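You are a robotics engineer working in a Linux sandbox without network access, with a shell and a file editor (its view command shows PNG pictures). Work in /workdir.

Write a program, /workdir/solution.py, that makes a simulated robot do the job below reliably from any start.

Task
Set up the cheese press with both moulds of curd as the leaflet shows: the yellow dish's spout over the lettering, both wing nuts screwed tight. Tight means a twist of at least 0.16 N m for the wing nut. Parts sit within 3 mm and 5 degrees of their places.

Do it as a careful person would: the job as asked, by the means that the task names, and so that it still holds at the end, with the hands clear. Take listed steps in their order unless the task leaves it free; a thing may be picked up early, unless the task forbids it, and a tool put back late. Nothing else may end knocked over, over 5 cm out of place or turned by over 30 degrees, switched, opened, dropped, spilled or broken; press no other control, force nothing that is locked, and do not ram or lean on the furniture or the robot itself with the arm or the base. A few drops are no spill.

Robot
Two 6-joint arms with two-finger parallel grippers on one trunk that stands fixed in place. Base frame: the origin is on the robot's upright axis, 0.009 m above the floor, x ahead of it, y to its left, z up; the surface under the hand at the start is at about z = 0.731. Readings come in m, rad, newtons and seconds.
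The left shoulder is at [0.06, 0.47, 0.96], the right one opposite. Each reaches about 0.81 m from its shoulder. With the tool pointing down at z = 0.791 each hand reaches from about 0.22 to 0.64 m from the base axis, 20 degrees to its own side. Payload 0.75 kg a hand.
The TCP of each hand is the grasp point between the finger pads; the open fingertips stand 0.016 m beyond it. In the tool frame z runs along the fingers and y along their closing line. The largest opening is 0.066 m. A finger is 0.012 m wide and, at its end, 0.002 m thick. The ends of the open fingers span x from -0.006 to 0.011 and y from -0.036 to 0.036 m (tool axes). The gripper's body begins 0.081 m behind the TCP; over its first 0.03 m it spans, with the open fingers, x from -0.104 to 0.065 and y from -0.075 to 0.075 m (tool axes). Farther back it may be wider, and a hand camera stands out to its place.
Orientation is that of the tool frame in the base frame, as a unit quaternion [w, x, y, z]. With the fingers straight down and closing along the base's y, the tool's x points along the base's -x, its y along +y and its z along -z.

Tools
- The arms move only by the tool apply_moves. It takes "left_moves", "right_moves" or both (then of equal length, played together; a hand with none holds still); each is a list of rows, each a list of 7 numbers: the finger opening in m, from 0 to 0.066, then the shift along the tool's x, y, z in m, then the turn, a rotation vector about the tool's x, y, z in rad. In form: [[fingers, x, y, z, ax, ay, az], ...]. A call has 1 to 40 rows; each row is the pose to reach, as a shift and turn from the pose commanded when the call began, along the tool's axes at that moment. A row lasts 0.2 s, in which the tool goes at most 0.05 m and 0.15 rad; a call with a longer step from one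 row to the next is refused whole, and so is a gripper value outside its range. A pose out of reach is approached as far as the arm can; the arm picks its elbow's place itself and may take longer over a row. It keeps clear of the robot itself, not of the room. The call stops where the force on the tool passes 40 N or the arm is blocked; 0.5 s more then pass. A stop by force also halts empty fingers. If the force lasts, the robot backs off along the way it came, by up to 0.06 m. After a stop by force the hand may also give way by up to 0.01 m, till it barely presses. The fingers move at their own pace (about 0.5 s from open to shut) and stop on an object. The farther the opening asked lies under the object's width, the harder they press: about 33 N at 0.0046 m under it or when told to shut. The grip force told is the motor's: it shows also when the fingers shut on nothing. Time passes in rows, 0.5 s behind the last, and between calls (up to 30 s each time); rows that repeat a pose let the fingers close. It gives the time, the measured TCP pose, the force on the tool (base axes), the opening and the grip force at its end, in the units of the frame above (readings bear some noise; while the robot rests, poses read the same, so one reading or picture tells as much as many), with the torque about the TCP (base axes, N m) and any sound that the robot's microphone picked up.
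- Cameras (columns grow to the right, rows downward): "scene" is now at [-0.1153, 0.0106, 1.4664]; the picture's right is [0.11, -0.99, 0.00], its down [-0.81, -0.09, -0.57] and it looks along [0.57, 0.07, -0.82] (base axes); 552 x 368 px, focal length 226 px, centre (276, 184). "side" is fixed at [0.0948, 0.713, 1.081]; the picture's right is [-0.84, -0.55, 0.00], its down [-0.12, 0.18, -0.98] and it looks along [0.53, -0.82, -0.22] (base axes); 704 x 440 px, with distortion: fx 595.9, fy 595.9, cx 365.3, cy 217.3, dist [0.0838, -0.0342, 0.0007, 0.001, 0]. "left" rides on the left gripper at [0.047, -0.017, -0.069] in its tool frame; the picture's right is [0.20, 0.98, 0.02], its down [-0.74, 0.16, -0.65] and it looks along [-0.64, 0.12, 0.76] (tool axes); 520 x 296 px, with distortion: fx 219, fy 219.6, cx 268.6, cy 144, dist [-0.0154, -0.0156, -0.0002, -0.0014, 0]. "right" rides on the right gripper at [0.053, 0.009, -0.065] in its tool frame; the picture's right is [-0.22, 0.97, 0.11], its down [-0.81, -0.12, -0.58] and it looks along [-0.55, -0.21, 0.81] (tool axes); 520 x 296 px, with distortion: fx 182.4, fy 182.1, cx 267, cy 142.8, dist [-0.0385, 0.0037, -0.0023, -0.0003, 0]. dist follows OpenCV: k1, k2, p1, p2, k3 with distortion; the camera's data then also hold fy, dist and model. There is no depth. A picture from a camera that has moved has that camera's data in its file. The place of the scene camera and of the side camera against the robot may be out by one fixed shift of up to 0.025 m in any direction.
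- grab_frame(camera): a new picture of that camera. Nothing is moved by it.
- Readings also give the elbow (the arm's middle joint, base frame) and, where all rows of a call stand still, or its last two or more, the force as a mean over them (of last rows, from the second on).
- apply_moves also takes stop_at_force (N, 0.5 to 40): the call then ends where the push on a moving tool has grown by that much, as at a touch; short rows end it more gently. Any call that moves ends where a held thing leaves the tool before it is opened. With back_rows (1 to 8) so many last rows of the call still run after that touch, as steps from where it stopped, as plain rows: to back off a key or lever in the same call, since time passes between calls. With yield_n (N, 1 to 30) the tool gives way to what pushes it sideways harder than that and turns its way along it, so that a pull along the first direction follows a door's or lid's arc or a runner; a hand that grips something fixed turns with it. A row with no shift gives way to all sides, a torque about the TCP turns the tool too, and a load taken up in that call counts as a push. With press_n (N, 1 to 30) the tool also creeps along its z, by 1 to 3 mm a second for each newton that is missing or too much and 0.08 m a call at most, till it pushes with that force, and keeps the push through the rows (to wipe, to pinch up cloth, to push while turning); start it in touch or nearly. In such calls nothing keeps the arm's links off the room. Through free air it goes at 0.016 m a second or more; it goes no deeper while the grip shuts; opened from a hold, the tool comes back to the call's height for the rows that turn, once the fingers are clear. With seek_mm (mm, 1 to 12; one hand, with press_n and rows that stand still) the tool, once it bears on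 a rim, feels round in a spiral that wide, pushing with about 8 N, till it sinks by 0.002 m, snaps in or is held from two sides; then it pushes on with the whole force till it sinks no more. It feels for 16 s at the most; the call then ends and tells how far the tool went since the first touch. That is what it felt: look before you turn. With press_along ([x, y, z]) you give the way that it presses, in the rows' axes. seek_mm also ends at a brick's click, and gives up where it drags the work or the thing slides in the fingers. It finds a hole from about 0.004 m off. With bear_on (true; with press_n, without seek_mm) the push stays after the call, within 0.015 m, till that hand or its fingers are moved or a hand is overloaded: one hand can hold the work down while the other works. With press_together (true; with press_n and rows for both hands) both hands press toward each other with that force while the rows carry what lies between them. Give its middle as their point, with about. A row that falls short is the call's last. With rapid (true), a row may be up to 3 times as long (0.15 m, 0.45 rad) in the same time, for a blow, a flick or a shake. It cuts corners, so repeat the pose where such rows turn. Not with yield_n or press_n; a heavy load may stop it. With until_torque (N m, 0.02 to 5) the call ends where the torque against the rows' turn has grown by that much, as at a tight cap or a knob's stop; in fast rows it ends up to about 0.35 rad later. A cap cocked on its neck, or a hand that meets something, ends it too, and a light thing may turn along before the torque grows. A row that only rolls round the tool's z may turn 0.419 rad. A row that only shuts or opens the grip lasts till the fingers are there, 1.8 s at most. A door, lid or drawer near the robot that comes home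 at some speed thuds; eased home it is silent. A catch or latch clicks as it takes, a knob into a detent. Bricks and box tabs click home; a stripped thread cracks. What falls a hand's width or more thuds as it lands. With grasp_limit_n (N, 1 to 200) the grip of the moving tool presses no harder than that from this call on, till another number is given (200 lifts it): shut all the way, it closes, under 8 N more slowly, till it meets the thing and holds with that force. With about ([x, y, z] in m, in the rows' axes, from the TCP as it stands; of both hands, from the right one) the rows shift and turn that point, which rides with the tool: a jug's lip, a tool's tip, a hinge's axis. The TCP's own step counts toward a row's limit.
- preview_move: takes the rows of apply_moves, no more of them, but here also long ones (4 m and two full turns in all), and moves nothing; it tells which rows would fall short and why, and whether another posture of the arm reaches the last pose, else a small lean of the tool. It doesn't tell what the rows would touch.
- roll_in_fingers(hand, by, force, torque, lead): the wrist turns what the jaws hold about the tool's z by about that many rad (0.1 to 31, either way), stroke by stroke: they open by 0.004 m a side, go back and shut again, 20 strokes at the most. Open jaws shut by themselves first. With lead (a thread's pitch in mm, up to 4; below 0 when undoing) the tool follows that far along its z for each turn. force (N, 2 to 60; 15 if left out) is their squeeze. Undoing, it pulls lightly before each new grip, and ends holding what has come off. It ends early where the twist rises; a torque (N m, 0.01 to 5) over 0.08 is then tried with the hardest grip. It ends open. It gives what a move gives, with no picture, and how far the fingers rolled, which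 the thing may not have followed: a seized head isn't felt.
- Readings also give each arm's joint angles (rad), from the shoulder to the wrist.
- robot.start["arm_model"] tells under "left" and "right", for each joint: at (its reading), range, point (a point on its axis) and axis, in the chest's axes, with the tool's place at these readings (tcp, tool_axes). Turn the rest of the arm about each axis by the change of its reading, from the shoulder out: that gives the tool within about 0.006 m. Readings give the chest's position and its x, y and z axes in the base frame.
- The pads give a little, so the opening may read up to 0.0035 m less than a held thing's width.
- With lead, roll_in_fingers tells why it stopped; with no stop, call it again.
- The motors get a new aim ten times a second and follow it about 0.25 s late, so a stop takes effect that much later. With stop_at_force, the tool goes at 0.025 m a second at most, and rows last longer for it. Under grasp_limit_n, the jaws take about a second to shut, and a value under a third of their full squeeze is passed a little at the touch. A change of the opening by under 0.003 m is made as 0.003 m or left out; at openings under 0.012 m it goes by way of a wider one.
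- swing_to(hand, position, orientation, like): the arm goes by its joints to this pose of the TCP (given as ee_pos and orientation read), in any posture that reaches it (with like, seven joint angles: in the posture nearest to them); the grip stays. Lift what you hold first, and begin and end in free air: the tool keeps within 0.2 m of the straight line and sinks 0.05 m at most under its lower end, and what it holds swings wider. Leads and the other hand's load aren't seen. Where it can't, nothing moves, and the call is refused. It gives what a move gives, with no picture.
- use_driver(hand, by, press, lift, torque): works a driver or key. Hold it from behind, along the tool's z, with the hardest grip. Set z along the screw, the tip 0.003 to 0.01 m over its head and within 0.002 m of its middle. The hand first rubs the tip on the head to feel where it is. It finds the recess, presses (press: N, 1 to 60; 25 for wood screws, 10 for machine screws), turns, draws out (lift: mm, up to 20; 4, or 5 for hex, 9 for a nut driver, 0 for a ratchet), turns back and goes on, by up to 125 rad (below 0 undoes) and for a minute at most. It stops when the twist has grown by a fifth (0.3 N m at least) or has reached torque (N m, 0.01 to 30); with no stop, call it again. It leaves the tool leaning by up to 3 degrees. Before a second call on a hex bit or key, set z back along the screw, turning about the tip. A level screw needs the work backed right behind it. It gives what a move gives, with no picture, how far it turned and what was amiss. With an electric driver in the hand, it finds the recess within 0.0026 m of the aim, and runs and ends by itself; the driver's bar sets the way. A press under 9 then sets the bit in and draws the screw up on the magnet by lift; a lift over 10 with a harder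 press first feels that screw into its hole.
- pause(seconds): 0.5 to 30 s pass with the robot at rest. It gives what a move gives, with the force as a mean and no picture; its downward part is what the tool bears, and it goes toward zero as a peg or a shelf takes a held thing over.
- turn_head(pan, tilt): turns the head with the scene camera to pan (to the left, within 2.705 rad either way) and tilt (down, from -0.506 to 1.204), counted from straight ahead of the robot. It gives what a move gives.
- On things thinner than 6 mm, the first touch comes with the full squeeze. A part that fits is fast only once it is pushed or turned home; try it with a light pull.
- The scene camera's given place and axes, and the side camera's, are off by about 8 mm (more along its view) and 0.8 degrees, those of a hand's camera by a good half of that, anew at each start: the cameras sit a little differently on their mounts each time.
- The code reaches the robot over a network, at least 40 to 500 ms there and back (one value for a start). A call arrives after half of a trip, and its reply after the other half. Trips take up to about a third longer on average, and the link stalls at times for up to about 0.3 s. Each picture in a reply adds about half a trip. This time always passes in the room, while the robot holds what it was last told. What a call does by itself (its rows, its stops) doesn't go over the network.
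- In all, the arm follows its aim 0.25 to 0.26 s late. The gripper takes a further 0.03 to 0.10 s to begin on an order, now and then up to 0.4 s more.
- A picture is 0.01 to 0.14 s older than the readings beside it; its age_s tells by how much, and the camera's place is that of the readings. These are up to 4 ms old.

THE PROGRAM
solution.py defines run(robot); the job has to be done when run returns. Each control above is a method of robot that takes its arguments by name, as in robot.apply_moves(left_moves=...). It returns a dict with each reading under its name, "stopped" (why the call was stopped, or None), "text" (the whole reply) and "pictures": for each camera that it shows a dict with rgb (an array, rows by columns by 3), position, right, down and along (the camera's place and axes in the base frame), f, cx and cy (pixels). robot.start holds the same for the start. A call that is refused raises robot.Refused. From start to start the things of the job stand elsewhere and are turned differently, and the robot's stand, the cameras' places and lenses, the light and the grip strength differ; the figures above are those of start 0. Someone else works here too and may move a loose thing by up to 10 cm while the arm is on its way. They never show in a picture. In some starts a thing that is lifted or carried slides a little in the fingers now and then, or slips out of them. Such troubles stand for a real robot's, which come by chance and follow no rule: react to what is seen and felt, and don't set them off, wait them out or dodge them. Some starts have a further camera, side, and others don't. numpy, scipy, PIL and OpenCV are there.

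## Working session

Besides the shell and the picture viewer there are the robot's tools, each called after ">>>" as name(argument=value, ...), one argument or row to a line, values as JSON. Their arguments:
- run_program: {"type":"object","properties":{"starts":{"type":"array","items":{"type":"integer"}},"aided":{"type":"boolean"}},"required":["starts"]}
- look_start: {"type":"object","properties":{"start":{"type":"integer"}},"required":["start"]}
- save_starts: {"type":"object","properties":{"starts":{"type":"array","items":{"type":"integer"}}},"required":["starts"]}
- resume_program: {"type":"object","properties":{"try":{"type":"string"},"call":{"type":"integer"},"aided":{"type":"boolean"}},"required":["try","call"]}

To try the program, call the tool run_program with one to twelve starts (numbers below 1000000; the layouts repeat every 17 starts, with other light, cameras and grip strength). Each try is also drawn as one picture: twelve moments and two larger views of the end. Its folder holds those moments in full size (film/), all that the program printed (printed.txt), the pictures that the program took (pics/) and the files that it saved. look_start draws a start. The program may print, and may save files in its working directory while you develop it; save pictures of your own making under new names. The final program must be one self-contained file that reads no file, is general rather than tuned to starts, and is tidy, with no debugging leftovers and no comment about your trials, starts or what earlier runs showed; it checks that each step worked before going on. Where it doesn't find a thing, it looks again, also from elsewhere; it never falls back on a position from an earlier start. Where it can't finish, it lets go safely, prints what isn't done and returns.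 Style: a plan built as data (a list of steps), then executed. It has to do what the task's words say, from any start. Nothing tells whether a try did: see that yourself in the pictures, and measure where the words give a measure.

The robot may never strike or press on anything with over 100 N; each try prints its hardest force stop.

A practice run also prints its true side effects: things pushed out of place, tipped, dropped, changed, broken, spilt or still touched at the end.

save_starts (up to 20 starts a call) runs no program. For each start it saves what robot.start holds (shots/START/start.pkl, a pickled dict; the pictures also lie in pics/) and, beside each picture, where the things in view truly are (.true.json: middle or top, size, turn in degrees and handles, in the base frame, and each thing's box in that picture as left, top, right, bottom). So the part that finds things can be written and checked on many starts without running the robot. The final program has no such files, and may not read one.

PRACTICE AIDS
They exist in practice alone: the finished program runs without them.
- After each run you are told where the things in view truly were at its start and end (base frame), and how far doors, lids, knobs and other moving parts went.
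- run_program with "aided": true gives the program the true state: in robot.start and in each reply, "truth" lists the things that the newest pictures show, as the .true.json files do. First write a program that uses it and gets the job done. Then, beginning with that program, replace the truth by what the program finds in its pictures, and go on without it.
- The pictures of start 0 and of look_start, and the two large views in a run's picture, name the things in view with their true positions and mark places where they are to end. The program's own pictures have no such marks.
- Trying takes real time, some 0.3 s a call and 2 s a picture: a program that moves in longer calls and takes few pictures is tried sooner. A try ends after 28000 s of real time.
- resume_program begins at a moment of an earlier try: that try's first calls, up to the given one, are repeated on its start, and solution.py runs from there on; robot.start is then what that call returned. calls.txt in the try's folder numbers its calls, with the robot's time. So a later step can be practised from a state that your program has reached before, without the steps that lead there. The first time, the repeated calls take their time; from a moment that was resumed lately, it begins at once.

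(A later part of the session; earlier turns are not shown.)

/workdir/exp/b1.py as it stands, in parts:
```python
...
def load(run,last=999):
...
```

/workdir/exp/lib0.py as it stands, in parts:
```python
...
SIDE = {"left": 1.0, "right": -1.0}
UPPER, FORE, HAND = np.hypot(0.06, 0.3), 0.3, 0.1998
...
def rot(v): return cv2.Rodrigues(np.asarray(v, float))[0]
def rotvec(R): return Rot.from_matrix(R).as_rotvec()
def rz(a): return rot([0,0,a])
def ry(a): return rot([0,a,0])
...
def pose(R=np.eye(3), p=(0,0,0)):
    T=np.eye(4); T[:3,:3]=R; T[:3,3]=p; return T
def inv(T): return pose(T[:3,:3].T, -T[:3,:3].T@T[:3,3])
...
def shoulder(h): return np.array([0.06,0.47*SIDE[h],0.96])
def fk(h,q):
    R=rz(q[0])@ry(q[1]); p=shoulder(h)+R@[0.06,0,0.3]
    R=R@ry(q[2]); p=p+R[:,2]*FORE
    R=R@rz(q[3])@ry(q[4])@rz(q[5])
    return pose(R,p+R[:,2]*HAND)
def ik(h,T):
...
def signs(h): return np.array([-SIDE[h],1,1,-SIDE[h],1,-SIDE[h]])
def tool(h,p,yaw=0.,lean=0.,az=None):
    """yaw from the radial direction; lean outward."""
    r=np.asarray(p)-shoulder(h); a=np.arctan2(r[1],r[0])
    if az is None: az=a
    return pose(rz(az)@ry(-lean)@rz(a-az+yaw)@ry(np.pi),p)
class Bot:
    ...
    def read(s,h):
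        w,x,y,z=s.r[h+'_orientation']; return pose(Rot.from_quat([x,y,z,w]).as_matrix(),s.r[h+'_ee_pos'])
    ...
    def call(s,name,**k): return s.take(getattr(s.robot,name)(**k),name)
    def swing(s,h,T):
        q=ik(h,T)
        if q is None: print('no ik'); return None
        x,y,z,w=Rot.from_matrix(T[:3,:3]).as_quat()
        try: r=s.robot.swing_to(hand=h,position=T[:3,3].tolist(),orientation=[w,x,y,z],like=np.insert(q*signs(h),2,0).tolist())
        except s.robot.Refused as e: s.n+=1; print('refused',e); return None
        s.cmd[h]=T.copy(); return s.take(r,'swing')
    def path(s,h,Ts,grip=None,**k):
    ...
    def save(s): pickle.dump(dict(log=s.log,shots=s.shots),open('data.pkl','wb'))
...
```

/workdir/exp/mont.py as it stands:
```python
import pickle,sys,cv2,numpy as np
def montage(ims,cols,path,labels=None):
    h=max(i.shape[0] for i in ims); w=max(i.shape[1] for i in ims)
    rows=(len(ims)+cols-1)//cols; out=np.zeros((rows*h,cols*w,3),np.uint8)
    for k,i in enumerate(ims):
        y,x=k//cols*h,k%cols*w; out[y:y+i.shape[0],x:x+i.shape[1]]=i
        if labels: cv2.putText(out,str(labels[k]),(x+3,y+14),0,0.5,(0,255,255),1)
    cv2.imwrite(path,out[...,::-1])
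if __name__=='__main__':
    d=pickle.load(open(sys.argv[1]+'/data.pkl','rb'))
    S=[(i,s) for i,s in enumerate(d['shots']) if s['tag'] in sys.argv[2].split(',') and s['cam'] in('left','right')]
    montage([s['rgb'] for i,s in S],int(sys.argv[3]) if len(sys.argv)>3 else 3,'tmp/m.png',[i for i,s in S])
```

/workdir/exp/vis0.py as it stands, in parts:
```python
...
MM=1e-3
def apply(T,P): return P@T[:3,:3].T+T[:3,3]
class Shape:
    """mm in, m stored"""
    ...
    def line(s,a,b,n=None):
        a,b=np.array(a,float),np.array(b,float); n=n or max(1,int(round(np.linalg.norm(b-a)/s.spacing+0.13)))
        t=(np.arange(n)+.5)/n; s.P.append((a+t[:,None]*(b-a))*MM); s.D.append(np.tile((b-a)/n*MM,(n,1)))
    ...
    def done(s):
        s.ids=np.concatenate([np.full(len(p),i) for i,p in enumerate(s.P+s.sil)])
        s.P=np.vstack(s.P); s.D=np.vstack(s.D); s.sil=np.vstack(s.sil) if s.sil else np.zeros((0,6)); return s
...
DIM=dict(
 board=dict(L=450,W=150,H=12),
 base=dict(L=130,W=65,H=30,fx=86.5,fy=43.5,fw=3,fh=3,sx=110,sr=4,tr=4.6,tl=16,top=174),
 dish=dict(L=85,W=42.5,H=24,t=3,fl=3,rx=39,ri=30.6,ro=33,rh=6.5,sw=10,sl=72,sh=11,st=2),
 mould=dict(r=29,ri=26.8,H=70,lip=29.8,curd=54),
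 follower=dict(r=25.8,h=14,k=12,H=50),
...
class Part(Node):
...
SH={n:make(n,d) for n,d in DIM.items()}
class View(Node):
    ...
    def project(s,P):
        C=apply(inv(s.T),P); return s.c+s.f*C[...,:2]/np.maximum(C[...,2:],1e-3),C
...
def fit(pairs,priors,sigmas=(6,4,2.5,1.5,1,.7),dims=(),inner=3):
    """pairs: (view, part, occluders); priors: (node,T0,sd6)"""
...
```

View /workdir/tmp/m.png

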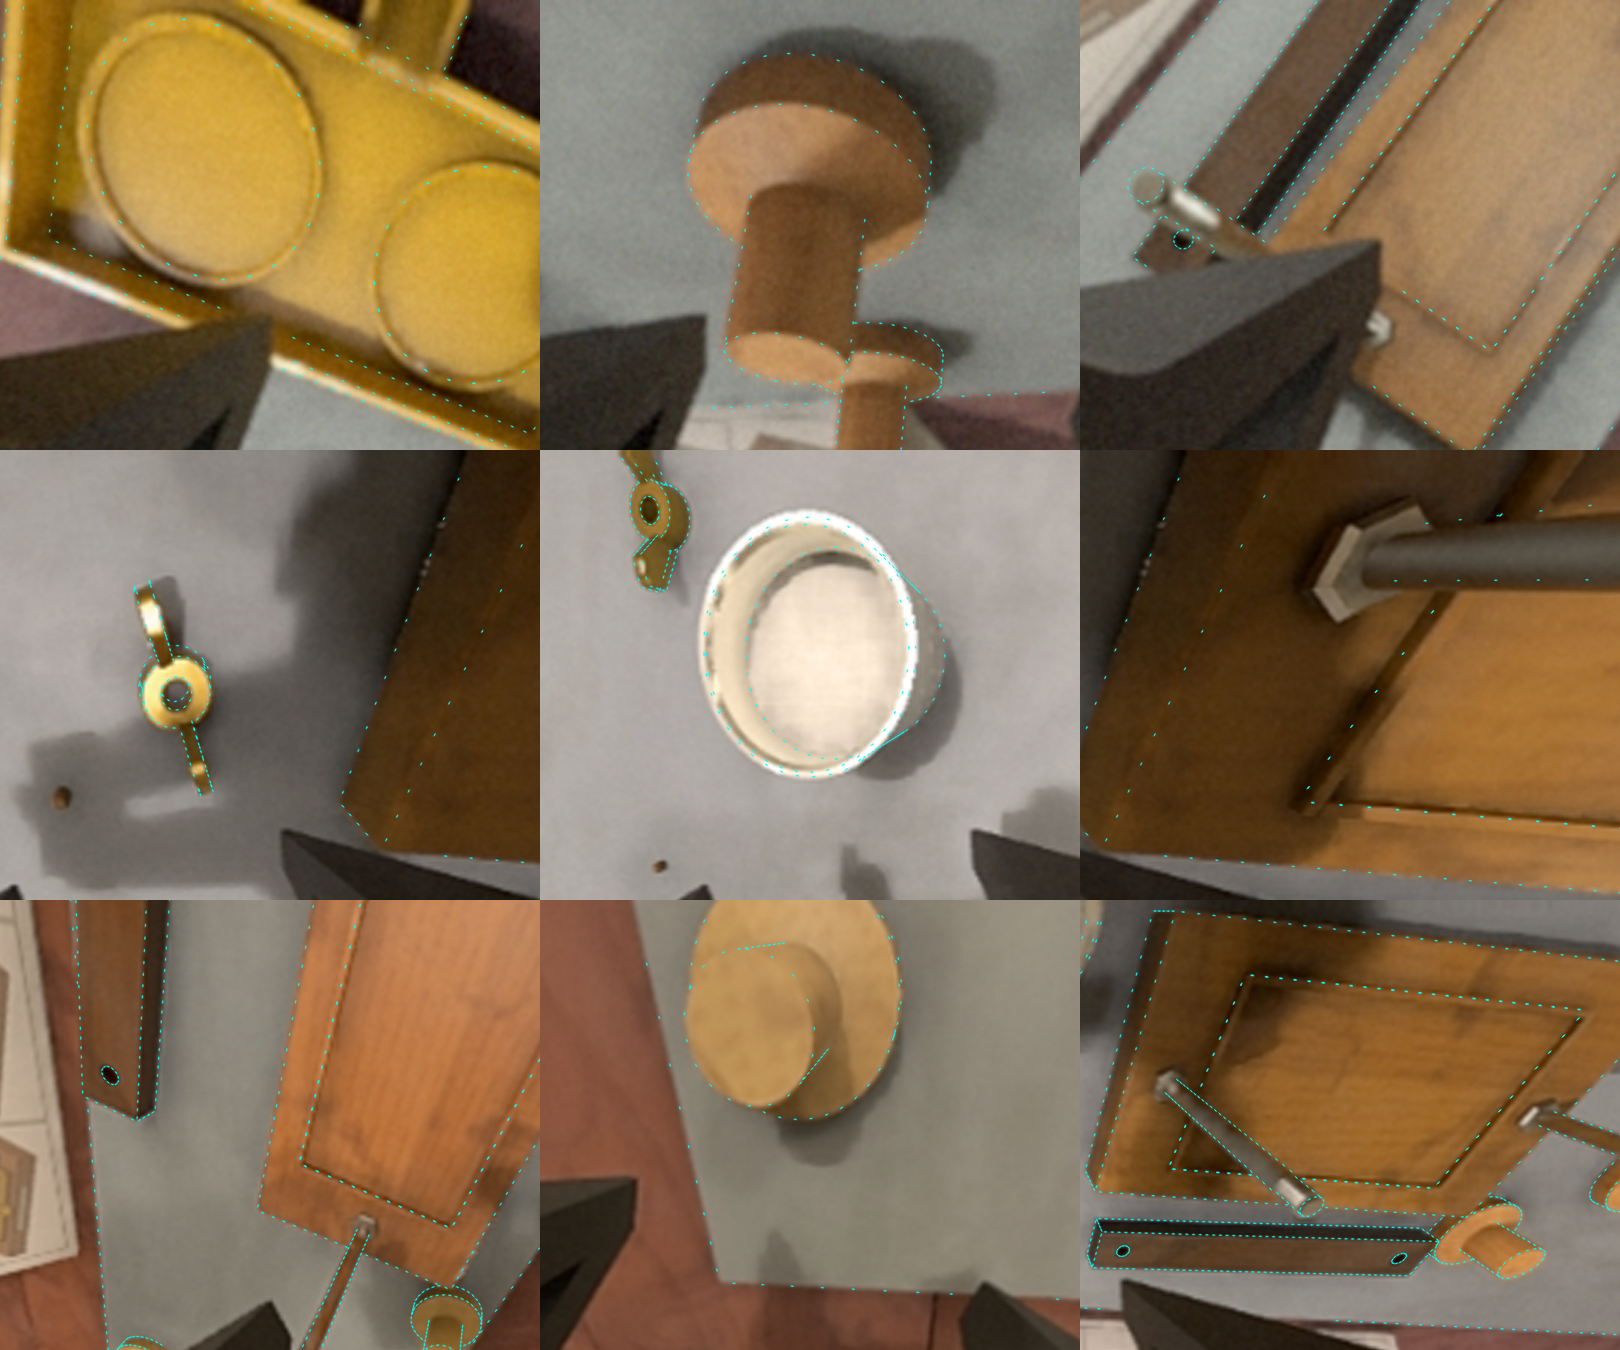

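```bash
cd /workdir/exp; cat > k1.py <<'E'
from vis0 import *
np.set_printoptions(precision=2,suppress=True,linewidth=170)
D=pickle.load(open('../tmp/poses.pkl','rb'))
def chain(h,q):
    p=shoulder(h); R=rz(q[0]); ax=[R[:,2],R[:,1],R[:,1]]; R=R@ry(q[1]); e=p+R@[.06,0,.3]; R=R@ry(q[2]); w=e+R[:,2]*FORE
    ax.append(R[:,2]); R=R@rz(q[3]); ax.append(R[:,1]); R=R@ry(q[4])@rz(q[5]); ax.append(R[:,2])
    return np.array(ax),np.array([p,p,e,w,w,w]),R
def grav(h,q):
    ax,pt,R=chain(h,q); p,e,w=pt[1],pt[2],pt[3]
    ms=[(0.79,p+(e-p)*.68,2),(0.74,e+(w-e)*.62,3),(0.115,w+R[:,2]*.047,5),(0.65,w+R@[-0.01,0,0.115],6)]
    return np.array([sum(m*9.81*ax[j]@np.cross(c-pt[j],[0,0,-1]) for m,c,k in ms if j<k) for j in range(6)])
import sys
for run in('003_start6','003_start13'):
  for h in SIDE:
    E=[d for d in D if d['run']==run and d['cam']==h]; rows=[]
    for d in E:
        q=np.delete(d['r'][h+'_joint angles'],2)*signs(h); ax,pt,R=chain(h,q); c=(d['T0'][:3,3]+d['T'][:3,3])/2
        J=np.vstack([np.cross(ax,c-pt).T,ax.T]); y=np.r_[d['T'][:3,3]-d['T0'][:3,3],rotvec(d['T'][:3,:3]@d['T0'][:3,:3].T)]
        tau=grav(h,q); M=np.kron(np.eye(2),R)
        A=np.c_[M,J,(J*tau)[:,1:],(J*np.tanh(tau/0.03))[:,3:]]
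        rows.append((A,y,np.linalg.inv(np.linalg.inv(d['H'])*2+np.diag([.0007]*3+[.003]*3)**2),J,M,tau,q,d))
    sd=np.r_[[.004]*3,[.006]*3,[.03]*6,[.005,.01,.05,.05,.2],[.02]*3]
    H=np.diag(sd**-2)+sum(A.T@W@A for A,y,W,*_ in rows); x=np.linalg.solve(H,sum(A.T@W@y for A,y,W,*_ in rows))
    print(run,h,'mount',x[:3]*1e3,np.degrees(x[3:6]),'\n off',np.degrees(x[6:12]),'flex',np.degrees(x[12:17]),'play',np.degrees(x[17:]))
    res=np.array([y-A@x for A,y,*_ in rows]); print(' rms',np.sqrt((res**2).mean(0))*np.r_[[1e3]*3,[57.3]*3],'med',np.median(abs(res),0)*np.r_[[1e3]*3,[57.3]*3])
    if run=='003_start6' and h=='right':
      for A,y,W,J,M,tau,q,d in rows: print(d['i'],np.degrees(q).round(0),tau[1:],np.degrees(np.linalg.solve(J,y-M@x[:6])).round(1),((y-A@x)*np.r_[[1e3]*3,[57.3]*3]).round(1))
E
python3 k1.py
```

```text
003_start6 left mount [-3.01 -0.61  7.82] [ 0.33 -0.37 -0.04] 
 off [-1.99  0.5  -0.12  5.75  0.11 -2.9 ] flex [-0.01 -0.11 -0.28  0.46 -2.58] play [0.02 0.04 0.06]
 rms [0.87 0.95 0.76 0.24 0.17 0.15] med [0.62 0.81 0.48 0.21 0.11 0.08]
003_start6 right mount [-1.38 -2.42  6.47] [ 0.48  0.11 -0.16] 
 off [-1.49 -1.18  0.8   3.92 -0.69 -0.41] flex [ 0.04 -0.02 -1.11  0.19 -0.27] play [ 0.01 -0.12 -0.05]
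 rms [1.73 1.57 0.76 0.42 0.23 0.12] med [1.34 1.16 0.48 0.15 0.11 0.09]
30 [-5.  1. 99.  0. 71. -2.] [ 5.07  3.73 -0.01  0.18 -0.  ] [-2.1 -0.4 -0.2  4.2 -0.2 -1.2] [ 2.4 -3.9  1.1  0.1  0.3  0.1]
31 [-4. 27. 92. -0. 63. -1.] [ 6.98  3.22 -0.    0.04 -0.  ] [-1.8 -0.4  0.1  3.9 -0.5 -0.8] [ 1.8 -2.4 -1.   0.   0.2  0.1]
32 [ -5.  10. 122.   2.  25.  -4.] [ 5.28  3.06 -0.01  0.37 -0.  ] [-2.  -0.6  0.3  4.8 -0.3 -1.7] [ 1.3 -2.6 -0.   0.2  0.2  0.1]
33 [  -6.    5.  142.  167.   11. -170.] [ 4.24  2.54 -0.02 -0.58  0.  ] [-2.2 -0.8  0.6  0.1 -0.5  2.9] [ 0.4 -2.2 -0.4  0.3  0.   0.2]
34 [ -1.  18. 105.  -0.  48. -43.] [ 6.22  3.19 -0.03  0.17 -0.01] [-1.7 -0.6  0.3  3.9 -0.4 -0.7] [ 1.5 -1.8 -0.  -0.1  0.2  0.1]
35 [  2.  17. 108.  -1.  46. -84.] [ 5.97  3.05 -0.04  0.12 -0.01] [-1.7 -0.7  0.4  3.8 -0.6 -0.6] [ 1.2 -1.5  0.1 -0.1  0.1  0.1]
36 [  4.   6. 136. -37.   7. -48.] [ 4.45  2.68 -0.01  0.35 -0.04] [-1.9 -0.8  0.5  7.2 -0.9 -4. ] [ 1.2 -1.6 -0.3  0.1  0.1  0.1]
37 [   3.    8.  126.   -4.   27. -121.] [ 4.81  2.83 -0.02  0.23 -0.02] [-1.7 -0.9  0.5  4.  -0.5 -0.7] [ 1.2 -1.3  0.4 -0.1  0.1  0. ]
38 [   1.    6.  129.   -3.   26. -159.] [ 4.58  2.73 -0.    0.19 -0.01] [-1.8 -0.9  0.6  4.2 -0.7 -1.1] [ 1.  -1.7  0.1 -0.  -0.   0.1]
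39 [   3.    1.  151. -164.   16.    4.] [ 3.48  2.22  0.02 -0.49 -0.01] [-2.  -0.9  0.8  1.6 -0.5  1.5] [ 0.3 -1.4 -0.5  0.2 -0.1  0.1]
40 [  3.  10. 121.  -4.  30. -82.] [ 5.19  2.99 -0.03  0.26 -0.02] [-1.7 -0.8  0.4  4.1 -0.5 -0.8] [ 1.3 -1.4  0.2 -0.1  0.1  0.1]
41 [ -4.  18. 105.   0.  48.  -3.] [ 6.23  3.21 -0.    0.19 -0.  ] [-1.8 -0.5  0.3  4.1 -0.5 -0.9] [ 1.5 -2.3 -0.5  0.1  0.1  0.1]
42 [ -8.  11. 120.   3.  31.  37.] [5.33 3.01 0.01 0.29 0.01] [-1.9 -0.8  0.4  4.1 -0.6 -1.2] [ 0.9 -2.6  0.1 -0.1  0.   0.2]
43 [ -8.  12. 115.   1.  43.  84.] [5.44 2.98 0.04 0.13 0.01] [-0.8 -2.1  1.8  2.1 -2.1  1. ] [-2.2  2.1  2.1 -1.4 -1.2  0.3]
44 [ -6.   1. 139.   8.  11. 118.] [3.99 2.63 0.02 0.34 0.02] [ 0.1 -1.4  0.7 -8.9 -0.9 12.4] [ 0.6  3.8  1.2 -2.  -0.1  0.1]
45 [ 9. 15. 84.  0. 71. -1.] [ 6.48  3.74 -0.01  0.18  0.  ] [-1.8 -0.6  0.1  4.1 -0.2 -0.8] [ 1.6 -1.7  1.   0.1  0.2  0.1]
49 [ 13.  36.  85.  -0.  50. -43.] [ 7.76  3.25 -0.04  0.17 -0.01] [-1.5 -0.8  0.9  3.8 -1.  -0.4] [-0.3 -0.2 -1.2 -0.1 -0.   0. ]
50 [ 15.  34.  90.  -1.  47. -85.] [ 7.45  3.07 -0.04  0.11 -0.01] [-1.4 -0.8  0.8  3.7 -0.9 -0.2] [-0.3 -0.  -0.7 -0.2 -0.  -0. ]
51 [ 17.  24. 118. -31.   6. -55.] [ 6.19  2.67 -0.01  0.38 -0.03] [-1.5 -0.8  1.   2.6 -1.1  0.9] [-0.7 -0.2 -1.3  0.  -0.1  0.1]
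52 [  16.   24.  109.   -3.   28. -122.] [ 6.38  2.85 -0.02  0.22 -0.02] [-1.5 -0.9  1.   3.7 -1.1 -0.3] [-0.5 -0.1 -0.8 -0.1 -0.1  0.1]
53 [  15.   23.  113.   -3.   26. -160.] [ 6.13  2.7  -0.    0.19 -0.01] [-1.5 -0.8  0.7  4.  -0.9 -0.5] [ 0.3 -0.1 -0.7 -0.   0.   0.1]
54 [  15.   19.  133. -170.   17.    8.] [ 5.27  2.23  0.01 -0.51 -0.01] [-1.5 -0.8  1.   2.9 -0.1  0.5] [-0.8 -0.  -1.1  0.1 -0.1  0.1]
55 [ 16.  27. 103.  -3.  30. -83.] [ 6.81  2.99 -0.03  0.26 -0.02] [-1.5 -0.9  0.9  3.8 -1.  -0.3] [-0.5 -0.1 -0.9 -0.1 -0.   0. ]
57 [  6.  29. 102.   3.  31.  37.] [6.98 3.02 0.01 0.29 0.01] [-1.7 -0.8  1.   4.5 -1.1 -1.2] [-0.3 -1.3 -1.1  0.2 -0.1  0.1]
59 [  8.  19. 122.   9.  10. 118.] [5.7  2.57 0.02 0.34 0.02] [-1.8 -0.9  0.9  5.6 -0.9 -2.4] [-0.2 -1.3 -0.8  0.1 -0.   0.1]
60 [39. 24. 78.  1. 54. -2.] [ 7.48  3.9  -0.01  0.37  0.  ] [-1.3 -1.4  1.6  3.9 -1.3 -0.3] [-2.7  0.1 -0.2  0.2 -0.2  0.1]
61 [ 39.  11. 110.   5.  16.  -6.] [ 6.01  3.66 -0.02  0.58 -0.  ] [-1.1 -1.3  1.5  3.3 -1.4  0.5] [-3.5  0.7 -0.6  0.2 -0.2  0.1]
62 [ 41.  50.  28.  -0.  93. -44.] [ 9.09  3.69 -0.04  0.16 -0.01] [-1.4 -2.6  4.1  4.1 -2.5  0. ] [-3.3 -0.4 -0.2  0.2  0.1 -0.2]
63 [ 43.  45.  40.  -0.  87. -87.] [ 8.83  3.7  -0.06  0.11 -0.01] [-1.4 -1.9  2.6  4.1 -1.7 -0.2] [-2.6 -1.   0.6  0.2  0.  -0.1]
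64 [ 43.  16.  98.  -3.  33. -85.] [ 6.54  3.72 -0.04  0.43 -0.03] [-1.5 -1.4  1.5  4.5 -1.3 -0.8] [-1.8 -1.2 -0.2  0.3 -0.   0.2]
65 [  44.   25.   78.   -1.   59. -127.] [ 7.33  3.74 -0.03  0.22 -0.02] [-1.3 -1.2  1.4  3.9 -1.3 -0.1] [-2.2  0.2 -0.2  0.2 -0.1 -0. ]
66 [  43.   23.   82.   -1.   57. -162.] [ 7.15  3.67 -0.01  0.19 -0.01] [-1.2 -1.3  1.4  3.8 -1.4 -0.2] [-2.5  0.6  0.2  0.2 -0.2  0. ]
67 [  43.    6.  117.   -9.   14. -154.] [ 5.33  3.51  0.01  0.49 -0.01] [-1.3 -1.1  1.   4.3 -0.9 -0.6] [-1.5  0.5  0.3  0.2  0.   0.1]
68 [ 43.  28.  71.  -1.  63. -87.] [ 7.7   3.82 -0.05  0.26 -0.02] [-1.5 -1.4  1.5  4.3 -1.3 -0.5] [-1.6 -0.8 -0.   0.3  0.   0.1]
69 [39. 50. 30.  0. 92. -2.] [ 9.07  3.72 -0.    0.18 -0.  ] [-1.3 -3.3  5.6  3.9 -3.4 -0. ] [-4.2 -0.5 -1.   0.2 -0.1 -0.2]
70 [37. 29. 72.  1. 62. 41.] [7.77 3.83 0.03 0.29 0.01] [-1.3 -1.2  1.3  4.  -1.  -0.2] [-2.   0.6  0.3  0.2  0.  -0. ]
71 [38. 36. 56.  1. 80. 87.] [8.22 3.72 0.06 0.12 0.01] [-1.3 -1.1  1.3  3.9 -1.1 -0.1] [-1.8  1.1 -0.1  0.1  0.  -0.2]
72 [ 39.  14.  99.   1.  39. 128.] [6.27 3.64 0.04 0.33 0.02] [-1.5 -1.   0.7  4.3 -0.5 -0.7] [-0.7  0.3  1.1  0.2  0.2  0.1]
003_start13 left mount [-5.37  1.49 -4.3 ] [-0.64  0.1  -0.07] 
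 off [ 0.41  0.65  0.21 -0.26  1.04 -0.23] flex [-0.03 -0.15  0.94  0.17 -0.8 ] play [ 0.02 -0.15  0.06]
 rms [1.44 1.86 0.9  0.62 0.42 0.11] med [0.68 0.87 0.44 0.08 0.09 0.05]
003_start13 right mount [ 7.42 -0.77 -6.92] [-0.18 -0.02  0.08] 
 off [-0.14 -0.68  0.95  0.12 -1.57  1.22] flex [ 0.05 -0.02  0.07 -0.3  -2.33] play [0.02 0.17 0.13]
 rms [0.45 0.82 0.64 0.18 0.18 0.11] med [0.23 0.59 0.36 0.09 0.07 0.09]
```

```bash
cd /workdir/exp; cat > k2.py <<'E'
exec(open('k1.py').read().split('import sys')[0])
from scipy.optimize import least_squares
def model(h,d,x):
    q=d['q']+x['off']+x['flex']*d['tau']+x['play']*np.tanh(d['tau']/0.03)+x['lash']*d['dir']+x['sin']*np.sin(d['q'])+x['cos']*np.cos(d['q'])
    R=rz(q[0])@ry(q[1]); p=R@[0.06,0,0.3]*(1+x['len'][0]/.3); R=R@ry(q[2]); p=p+R[:,2]*(FORE+x['len'][1]); R=R@rz(q[3])@ry(q[4])@rz(q[5])
    T=pose(rot(x['tilt']),shoulder(h)+x['shift'])@pose(R,p+R[:,2]*HAND)
    T=T@inv(fk(h,d['q']))@d['T0']
    return T@pose(rot(x['mr']),x['mt'])
SD=dict(mt=[.005]*3,mr=[.006]*3,off=[.04]*6,flex=[1e-6,.003,.005,.03,.03,.1],play=[1e-6]*3+[.005]*3,lash=[.003]*6,sin=[.01]*6,cos=[.01]*6,len=[.002]*2,tilt=[.005]*3,shift=[.003]*3)
for use in (['mt','mr','off'],['mt','mr','off','flex'],['mt','mr','off','shift'],['mt','mr','off','shift','tilt'],['mt','mr','off','shift','tilt','len'],['mt','mr','off','shift','tilt','flex'],['mt','mr','off','shift','tilt','flex','play'],['mt','mr','off','shift','tilt','flex','lash'],['mt','mr','off','shift','tilt','flex','sin','cos'],list(SD)):
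  out=[]
  for run in('003_start6','003_start13'):
    for h in SIDE:
        E=[d for d in D if d['run']==run and d['cam']==h]
        for d in E:
            d['q']=np.delete(d['r'][h+'_joint angles'],2)*signs(h); d['tau']=grav(h,d['q']); d['dir']=np.tanh((ik(h,d['cmd'][h])-d['q'])/.002)
            d['C']=np.linalg.inv(d['H']); d['L']=np.linalg.cholesky(np.linalg.inv(d['C']+np.diag([.0004]*3+[.001]*3)**2)).T
        E=[d for d in E if np.trace(d['C'][:3,:3])**.5<.0012]
        def un(z):
            x={k:np.zeros(len(v)) for k,v in SD.items()}; i=0
            for k in use: x[k]=z[i:i+len(SD[k])]*SD[k]; i+=len(SD[k])
            return x
        def res(z):
            x=un(z); o=[]
            for d in E:
                T=model(h,d,x); o.append(np.r_[d['T'][:3,3]-T[:3,3],rotvec(d['T'][:3,:3]@T[:3,:3].T)])
            return np.array(o)
        s=least_squares(lambda z:np.r_[np.concatenate([d['L']@r for d,r in zip(E,res(z))]),z],np.zeros(sum(len(SD[k]) for k in use)),loss='soft_l1',f_scale=2.5,max_nfev=15)
        r=res(s.x); out.append((len(E),round(s.cost),round(np.median(np.linalg.norm(r[:,:3],axis=1))*1e3,2).item(),round(np.degrees(np.median(np.linalg.norm(r[:,3:],axis=1))),2).item()))
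        if len(use)==len(SD): print(run,h,' '.join(f"{k}{v*(1e3 if k in('mt','len','shift') else 57.3)}" for k,v in un(s.x).items()))
  print(use[3:],out)
E
python3 k2.py
```

```text
[] [(24, 233, 1.38, 0.28), (36, 422, 2.02, 0.22), (29, 279, 1.59, 0.16), (17, 96, 0.9, 0.19)]
['flex'] [(24, 209, 1.24, 0.26), (36, 388, 2.04, 0.2), (29, 251, 1.31, 0.16), (17, 92, 0.94, 0.2)]
['shift'] [(24, 114, 0.68, 0.17), (36, 115, 0.6, 0.15), (29, 158, 0.53, 0.16), (17, 79, 0.57, 0.17)]
['shift', 'tilt'] [(24, 44, 0.45, 0.11), (36, 79, 0.48, 0.12), (29, 147, 0.52, 0.14), (17, 70, 0.52, 0.12)]
['shift', 'tilt', 'len'] [(24, 38, 0.5, 0.12), (36, 78, 0.5, 0.12), (29, 145, 0.53, 0.15), (17, 68, 0.53, 0.12)]
['shift', 'tilt', 'flex'] [(24, 41, 0.43, 0.1), (36, 76, 0.47, 0.11), (29, 143, 0.52, 0.13), (17, 67, 0.5, 0.12)]
['shift', 'tilt', 'flex', 'play'] [(24, 41, 0.43, 0.1), (36, 76, 0.49, 0.11), (29, 143, 0.52, 0.13), (17, 65, 0.47, 0.12)]
['shift', 'tilt', 'flex', 'lash'] [(24, 41, 0.45, 0.09), (36, 75, 0.46, 0.11), (29, 141, 0.53, 0.12), (17, 60, 0.55, 0.13)]
['shift', 'tilt', 'flex', 'sin', 'cos'] [(24, 38, 0.47, 0.1), (36, 74, 0.5, 0.1), (29, 133, 0.49, 0.14), (17, 62, 0.49, 0.12)]
003_start6 left mt[-1.18 -2.07  7.21] mr[-0.24 -0.33 -0.3 ] off[-1.48  0.32  0.04  5.32  0.28 -2.38] flex[-0.   -0.03  0.01 -0.35 -0.03 -2.02] play[-0.    0.    0.    0.03 -0.   -0.02] lash[ 0.01  0.01 -0.01 -0.01 -0.01 -0.  ] sin[ 0.05 -0.06  0.08  0.04 -0.14  0.  ] cos[-0.12 -0.12  0.14  0.01 -0.14 -0.01] len[0.93 1.69] tilt[ 0.34 -0.05 -0.02] shift[-1.09 -3.12 -0.69]
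003_start6 right mt[-1.57  0.51  2.87] mr[ 0.03 -0.41 -0.26] off[-1.41  0.48 -0.9   3.81 -0.68 -0.37] flex[-0.   -0.03  0.06 -0.41 -0.3  -0.11] play[ 0.   -0.   -0.   -0.03  0.04  0.09] lash[-0.01  0.   -0.    0.01 -0.    0.03] sin[-0.01  0.09 -0.02 -0.05  0.02 -0.05] cos[ 0.18 -0.01 -0.07 -0.04  0.02  0.01] len[-0.17 -0.2 ] tilt[ 0.07  0.21 -0.02] shift[-4.48 -3.11 -1.12]
003_start13 left mt[0.89 6.43 0.1 ] mr[-0.05  0.56  0.31] off[-0.07 -0.    0.98 -0.31  0.66 -0.61] flex[ 0.   -0.05  0.01  0.57 -0.45 -0.12] play[ 0.    0.   -0.   -0.    0.05 -0.05] lash[-0.01  0.01  0.03 -0.03  0.02 -0.02] sin[ 0.11  0.15 -0.21  0.07 -0.1   0.02] cos[ 0.22  0.23  0.3  -0.    0.2   0.01] len[0.56 0.58] tilt[-0.07 -0.29 -0.  ] shift[ 4.52  0.73 -0.79]
003_start13 right mt[ -3.08  -0.89 -10.94] mr[0.14 0.1  0.12] off[-0.17  2.26 -0.6   0.1  -1.56  1.39] flex[ 0.   -0.06  0.09  0.26 -0.6  -2.45] play[-0.    0.   -0.   -0.11  0.13  0.11] lash[ 0.02 -0.01  0.    0.13  0.02  0.16] sin[-0.06 -0.13 -0.1  -0.11  0.16  0.07] cos[ 0.12 -0.48 -0.23 -0.02  0.02  0.01] len[ 1.01 -0.82] tilt[ 0.   -0.58 -0.  ] shift[-5.03 -0.79 -0.16]
['flex', 'play', 'lash', 'sin', 'cos', 'len', 'tilt', 'shift'] [(24, 34, 0.41, 0.11), (36, 72, 0.51, 0.1), (29, 129, 0.44, 0.12), (17, 54, 0.5, 0.12)]
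```

```bash
cd /workdir
cd exp; python3 - <<'E'
from vis0 import *
from mont import montage
L=[]
for run in('003_start13','003_start6'):
    S=pickle.load(open(f'../runs/{run}/data.pkl','rb'))['shots']
    for h in SIDE:
        m=np.mean([View(s).img for s in S if s['cam']==h and s['tag']!='fingers'],0)
        L.append(cv2.resize((255*np.clip(m/130,0,1)**.6).astype(np.uint8),None,fx=1.5,fy=1.5,interpolation=cv2.INTER_CUBIC))
    F=[s for s in S if s['tag']=='fingers' and s['cam']=='right']
    print([(s['r']['right_grip_width'],s['r']['right_grasp_force']) for s in F])
for s in (F[3],F[5]): L.append(cv2.resize((255*np.clip(View(s).img/200,0,1)**.6).astype(np.uint8),None,fx=1.5,fy=1.5,interpolation=cv2.INTER_CUBIC))
montage(L,2,'../tmp/m.png')
# platform edge from scene pictures
for s,px in((0,[(175,213),(420,243)]),(9,[(115,200),(480,206)]),(14,[(160,235),(460,234)])):
    v=View(pickle.load(open(f'../shots/{s}/start.pkl','rb'))['pictures']['scene'])
    for u in px:
        d=v.T[:3,:3]@np.r_[(np.array(u)-v.c)/v.f,1]; print(s,(v.T[:3,3]+d*(0.833-v.T[2,3])/d[2]).round(3))
E
```

```text
[(0.0659, 0.1), (0.05, 0.0), (0.0352, 0.1), (0.02, 0.1), (0.01, 0.1), (0.0, 25.5), (0.0659, 0.0)]
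[(0.0661, 0.1), (0.0499, 0.0), (0.0351, 0.1), (0.02, 0.1), (0.0099, 0.0), (0.0, 25.9), (0.0658, 0.1)]
0 [0.176 0.361 0.833]
0 [ 0.163 -0.378  0.833]
9 [0.193 0.449 0.833]
9 [ 0.189 -0.552  0.833]
14 [0.176 0.372 0.833]
14 [ 0.176 -0.599  0.833]
```

View /workdir/tmp/m.png

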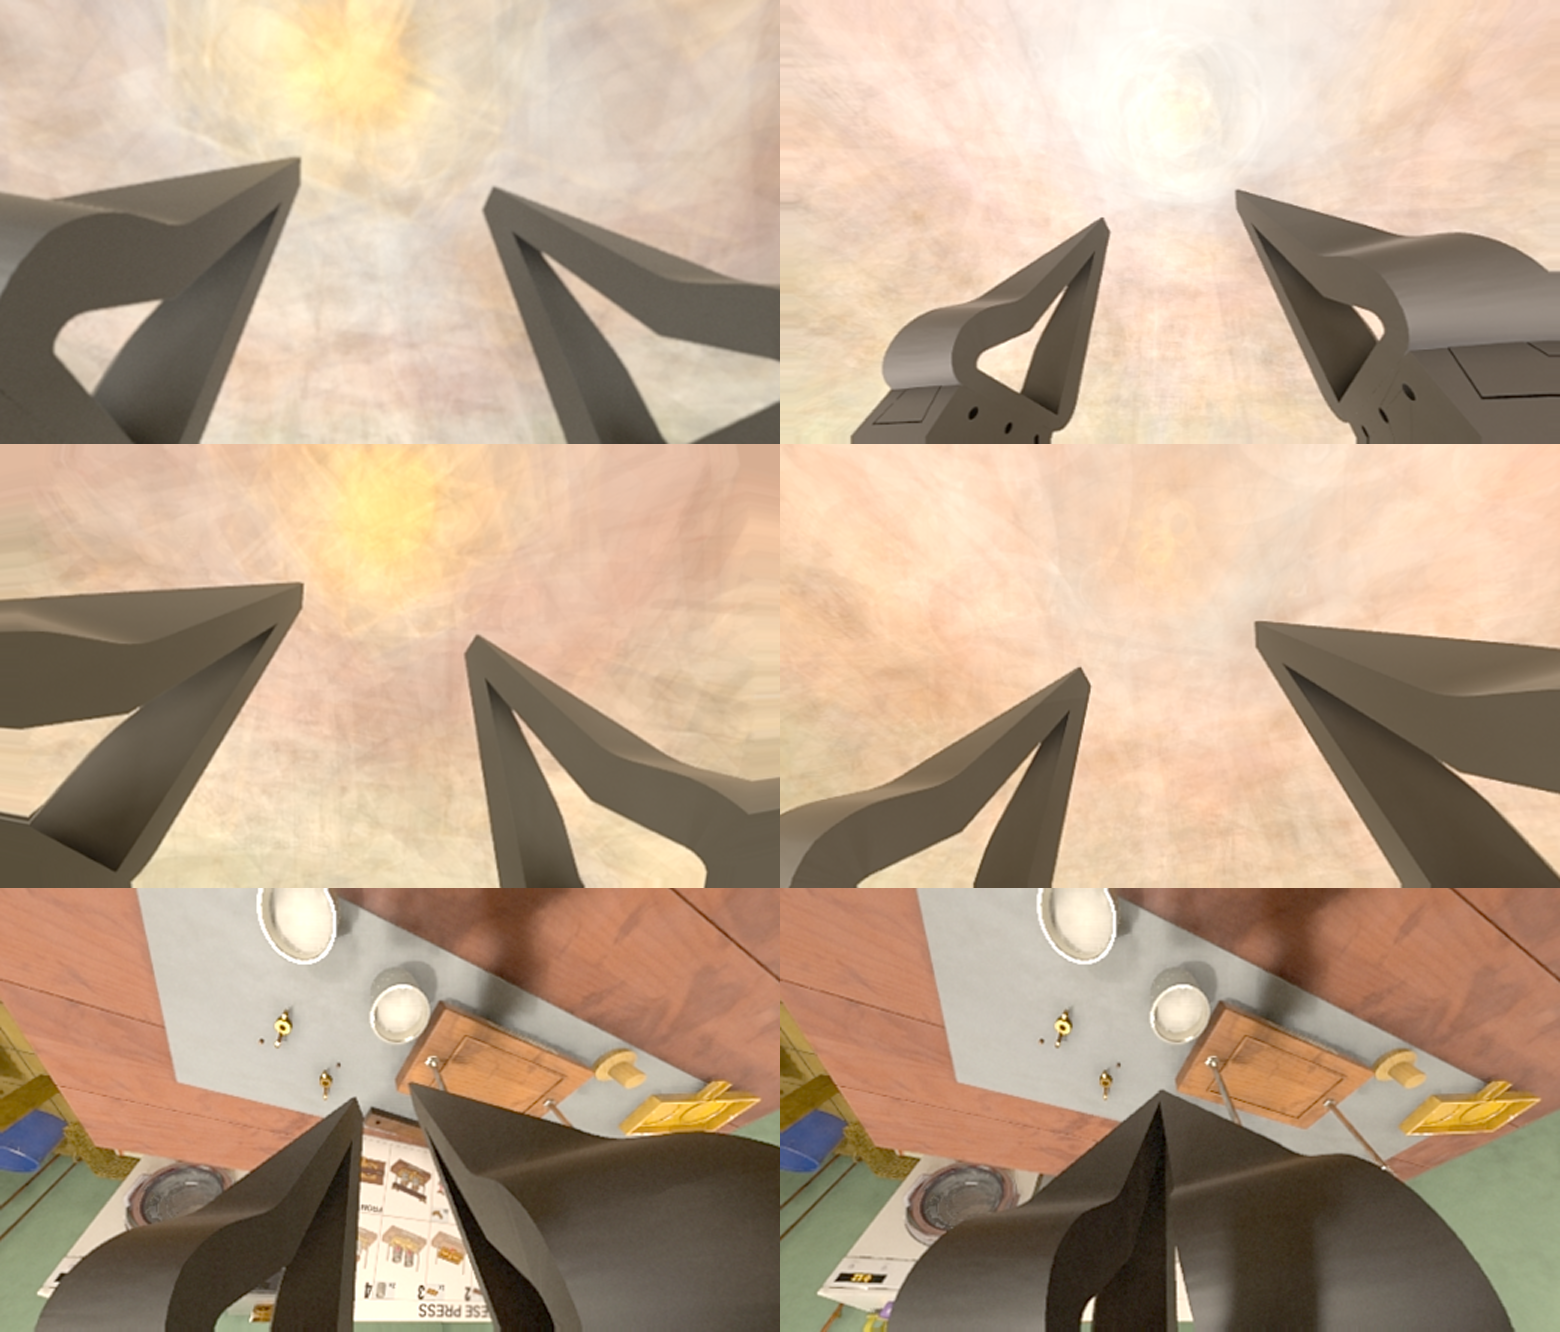

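```bash
cd /workdir/exp; cat > f1.py <<'E'
import vis0
from vis0 import *
from mont import montage
np.set_printoptions(precision=1,suppress=True,linewidth=170)
F=dict(xh=8,xl=-3,yo=2.2,yi=0,ax=24,ay=14,bx=-24,by=1,g=66)
old=vis0.make
def make(name,d):
    if not name.startswith('fin'): return old(name,d)
    g=type('g',(),d); s=Shape(3)
    s.line((g.xh,g.yo,16),(g.ax,g.ay,-20),14); s.line((g.xl,g.yi,16),(g.bx,g.by,-40),20); s.line((g.xl,g.yi,16),(g.xh,g.yi,16),4)
    return s.done()
vis0.make=make; DIM['fin']=F; SH['fin']=make('fin',F)
def fingers(g): return [Part('fin',pose(np.diag([1,k,1]),[0,k*g/2,0]),1.) for k in(1,-1)]
class R: pass
def mk(p,r,h):
    R.start=r; v=View(p); v.T=inv(Bot(R).read(h))@v.T; v.T0=v.T.copy(); v.parts=fingers(r[h+'_grip_width']); v.g=r[h+'_grip_width']; return v
V=[]
for s in range(17):
    st=pickle.load(open(f'../shots/{s}/start.pkl','rb'))
    for h in SIDE: V.append(mk(st['pictures'][h],st,h))
for run in('003_start6','003_start13'):
    S=pickle.load(open(f'../runs/{run}/data.pkl','rb'))['shots']
    for h in SIDE:
        W=[s for s in S if s['cam']==h and s['tag']!='fingers']; v=mk(W[0],W[0]['r'],h); v.img=np.mean([View(s).img for s in W],0); V.append(v)
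    V+=[mk(s,s['r'],'right') for s in S if s['tag']=='fingers' and s['cam']=='right'][:4]
pairs=[(v,p,[]) for v in V for p in v.parts]; pri=[(v,v.T0,[.0025,.0025,.004]+[.005]*3) for v in V]
st,H=fit(pairs,pri,sigmas=(14,10,10,7,7,5,4,3,2,1.5,1,.7,.7),dims=[('fin',k) for k in F if k not in('g','yi')])
print({k:round(float(x),2) for k,x in F.items()})
E=np.array([(v.T[:3,3]-v.T0[:3,3])*1e3 for v in V]); print(E[:34].mean(0),E[:34].std(0)); print(E[34:])
print(np.round([st[id(v),id(p)][2] for v in V for p in v.parts],2).tolist())
pickle.dump([(v.T,v.f,v.c,v.img.astype(np.uint8),v.g) for v in V],open('../tmp/fing.pkl','wb'))
SEC=[(16,-3,8,2.2),(-20,-16,24,14),(-32,-21,29,19),(-44,-25,36,23),(-54,-29,37,25),(-64,-26,30,27),(-66,-22,22,36),(-82,-22,22,40)]
L=[]
for v in [V[i] for i in(0,7,34,35,39,40,41,45,22)]:
    im=(255*np.clip(v.img/180,0,1)**.6).astype(np.uint8)
    for p in v.parts:
        for a,b in zip(SEC,SEC[1:]):
            P=np.array([(x,y,z) for z,x0,x1,t in(a,b) for x in(x0,x1) for y in(0,t)])*MM
            uv=v.project(apply(p.T,P))[0]; cv2.polylines(im,[cv2.convexHull(np.clip(uv,-3000,3000).round().astype(np.int32))],True,(0,255,255),1)
    L.append(im)
montage(L,3,'../tmp/m.png')
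E
python3 f1.py
```

```text
{'xh': 8.18, 'xl': -1.44, 'yo': 2.37, 'yi': 0.0, 'ax': 15.5, 'ay': 18.01, 'bx': -21.42, 'by': 5.44, 'g': 66.0}
[-0.5 -0.7  1.9] [3.9 2.4 3.6]
[[-3.6 -0.4  6.4]
 [-1.2 -2.4  3.3]
 [-1.4 -2.5  3.2]
 [-1.2 -2.8  3.3]
 [-1.4 -2.5  3.2]
 [-1.6 -2.5  3.7]
 [-5.3  2.2 -3.5]
 [ 6.9 -0.9 -4.9]
 [ 6.9 -0.8 -4.7]
 [ 6.9 -0.8 -5. ]
 [ 7.  -1.  -4.9]
 [ 5.2 -1.4 -1.3]]
[0.13, 0.24, 0.16, 0.13, 0.11, 0.27, 0.24, 0.12, 0.18, 0.27, 0.24, 0.2, 0.13, 0.1, 0.2, 0.13, 0.15, 0.16, 0.17, 0.12, 0.1, 0.17, 0.25, 0.1, 0.28, 0.11, 0.14, 0.09, 0.15, 0.23, 0.13, 0.19, 0.26, 0.24, 0.42, 0.26, 0.11, 0.2, 0.17, 0.21, 0.24, 0.23, 0.09, 0.28, 0.15, 0.18, 0.14, 0.22, 0.08, 0.11, 0.21, 0.16, 0.22, 0.23, 0.17, 0.23, 0.05, 0.15, 0.22, 0.2, 0.16, 0.23, 0.2, 0.14, 0.11, 0.21, 0.13, 0.34, 0.11, 0.07, 0.09, 0.1, 0.13, 0.15, 0.15, 0.45, 0.21, 0.18, 0.33, 0.22, 0.12, 0.09, 0.12, 0.1, 0.12, 0.27, 0.3, 0.18, 0.32, 0.2, 0.33, 0.28]
```

View /workdir/tmp/m.png

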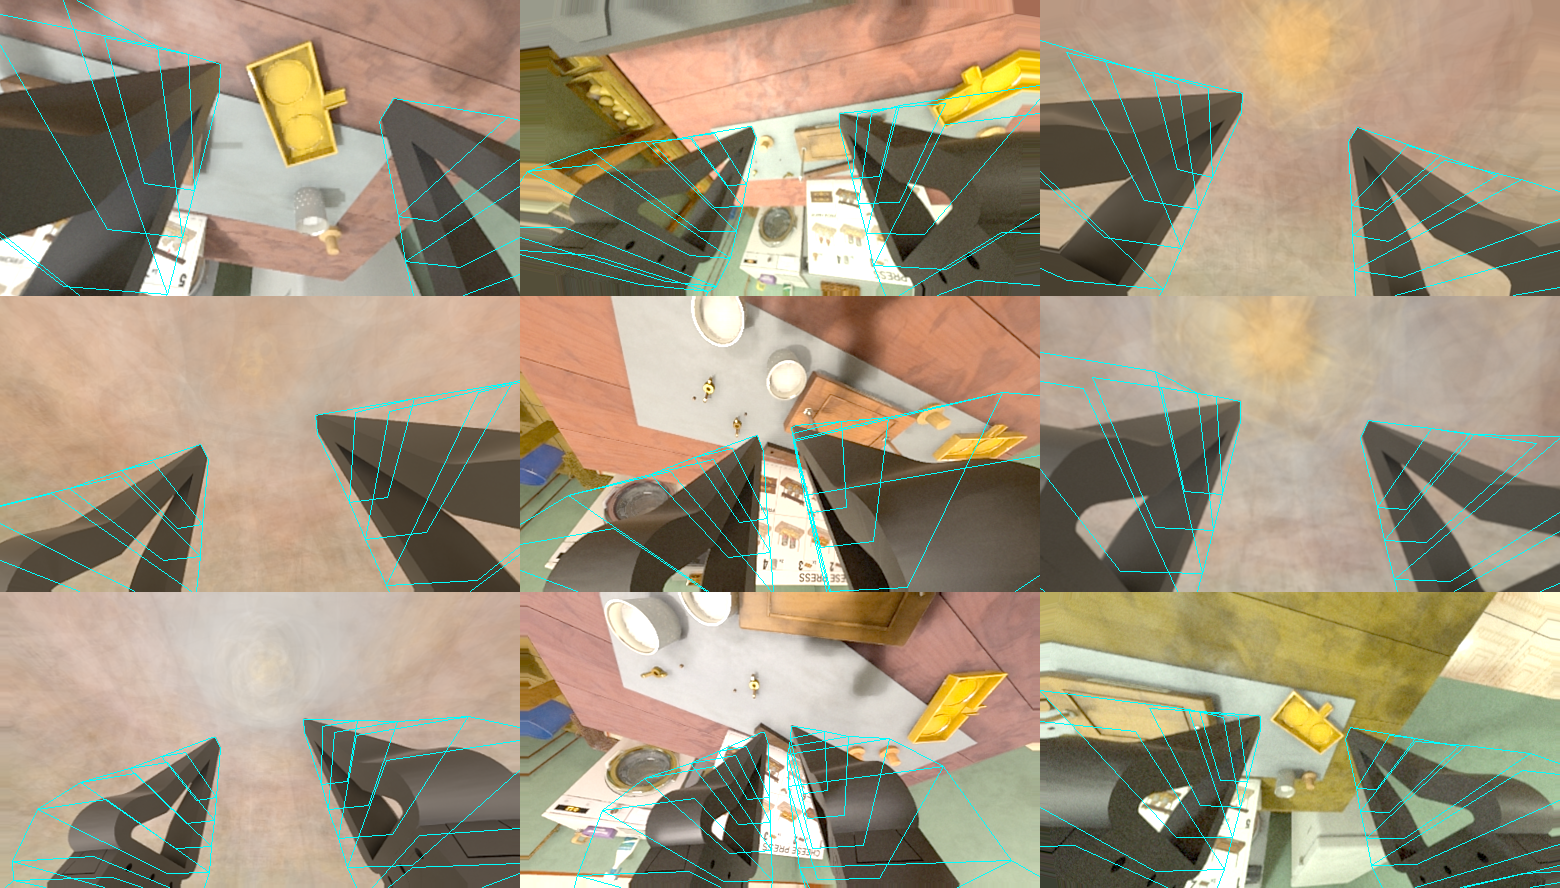

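```bash
cd /workdir/exp; cat > e2.py <<'E'
def run(robot):
    b=Bot(robot)
    for h in SIDE: b.swing(h,tool(h,[0.3,0.6*SIDE[h],1.02]))
    h='right'
    T=tool(h,[0.56,-0.62,0.95],0.3,0.2); b.swing(h,T); q0=ik(h,T)
    for a in list(range(0,13,2))+list(range(10,-13,-2))+list(range(-10,1,2)):
        b.path(h,[fk(h,q0+a*0.002*np.array([1,1,-1,1,1,1]))])
    for i in range(3): b.call('pause',seconds=2)
    b.save()
E
cat lib0.py e2.py > ../solution.py
python3 - <<'E'
exec(open('k1.py').read().split('import sys')[0])
for run in('003_start6','003_start13'):
  L=pickle.load(open(f'../runs/{run}/data.pkl','rb'))['log']
  class R: pass
  for h in SIDE:
    X=[];prev=None;dr=[]
    for l0,l in zip(L,L[1:]):
        if l['what']!='pause': continue
        R.start=l['r']; q=ik(h,Bot(R).read(h)); qc=ik(h,l['cmd'][h]); R.start=l0['r']; qa=ik(h,Bot(R).read(h))
        if q is None or qa is None: prev=None; continue
        if prev is not None and abs(qc-prev).max()>.05 and q[4]>.4: X.append((qc-q,qc-prev,grav(h,q),q-qa))
        prev=q
    X=np.array(X); print(run,h,len(X))
    for j in range(6):
        m=abs(X[:,1,j])>.02; A=np.c_[np.sign(X[m,1,j]),X[m,2,j],np.ones(m.sum())]; x=np.linalg.lstsq(A,X[m,0,j],rcond=1e-3)[0]
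        print('  j',j,m.sum(),x*1e3,'res',(A@x-X[m,0,j]).std().round(5)*1e3,'drift',X[m,3,j].std().round(5)*1e3)
E
```

```text
003_start6 left 23
  j 0 19 [1.45 0.   0.53] res 0.9700000000000001 drift 0.75
  j 1 21 [ 10.12  -0.63 -10.47] res 6.07 drift 0.93
  j 2 21 [ 9.73 -1.66 -2.27] res 3.4099999999999997 drift 2.0
  j 3 17 [  1.22 -21.81  -0.01] res 4.859999999999999 drift 3.37
  j 4 21 [  3.15 -16.43   3.43] res 3.0100000000000002 drift 2.79
  j 5 22 [  3.37 -93.03   1.26] res 4.890000000000001 drift 5.62
003_start6 right 33
  j 0 18 [2.14 0.   0.3 ] res 1.4 drift 0.48000000000000004
  j 1 31 [11.39 -1.16 -7.71] res 8.040000000000001 drift 0.62
  j 2 33 [ 6.58  0.37 -7.96] res 5.26 drift 1.55
  j 3 21 [ 1.63 34.37  1.04] res 2.84 drift 1.89
  j 4 32 [  2.37 -12.42   3.14] res 4.38 drift 2.15
  j 5 31 [  1.71 -84.55   1.44] res 5.25 drift 2.4499999999999997
003_start13 left 24
  j 0 17 [2.58 0.   0.02] res 1.52 drift 0.44
  j 1 21 [15.36 -3.35  6.41] res 2.4299999999999997 drift 2.11
  j 2 22 [ 8.32 -0.8  -6.31] res 2.68 drift 3.92
  j 3 15 [  1.44 -12.53   0.19] res 3.7 drift 2.72
  j 4 21 [  1.84 -13.75   3.8 ] res 2.4699999999999998 drift 3.91
  j 5 22 [   5.73 -355.15   -1.35] res 4.590000000000001 drift 3.95
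003_start13 right 34
  j 0 20 [ 2.86  0.   -1.47] res 4.8 drift 1.1900000000000002
  j 1 32 [12.38 -1.89 -4.81] res 2.19 drift 3.0
  j 2 34 [ 8.59 -0.95 -3.82] res 2.71 drift 4.9399999999999995
  j 3 23 [ 0.18 36.95  1.12] res 3.3400000000000003 drift 2.62
  j 4 33 [  2.61 -16.83   2.5 ] res 2.79 drift 4.18
  j 5 31 [ 3.83 36.27 -3.23] res 9.709999999999999 drift 2.9099999999999997
```

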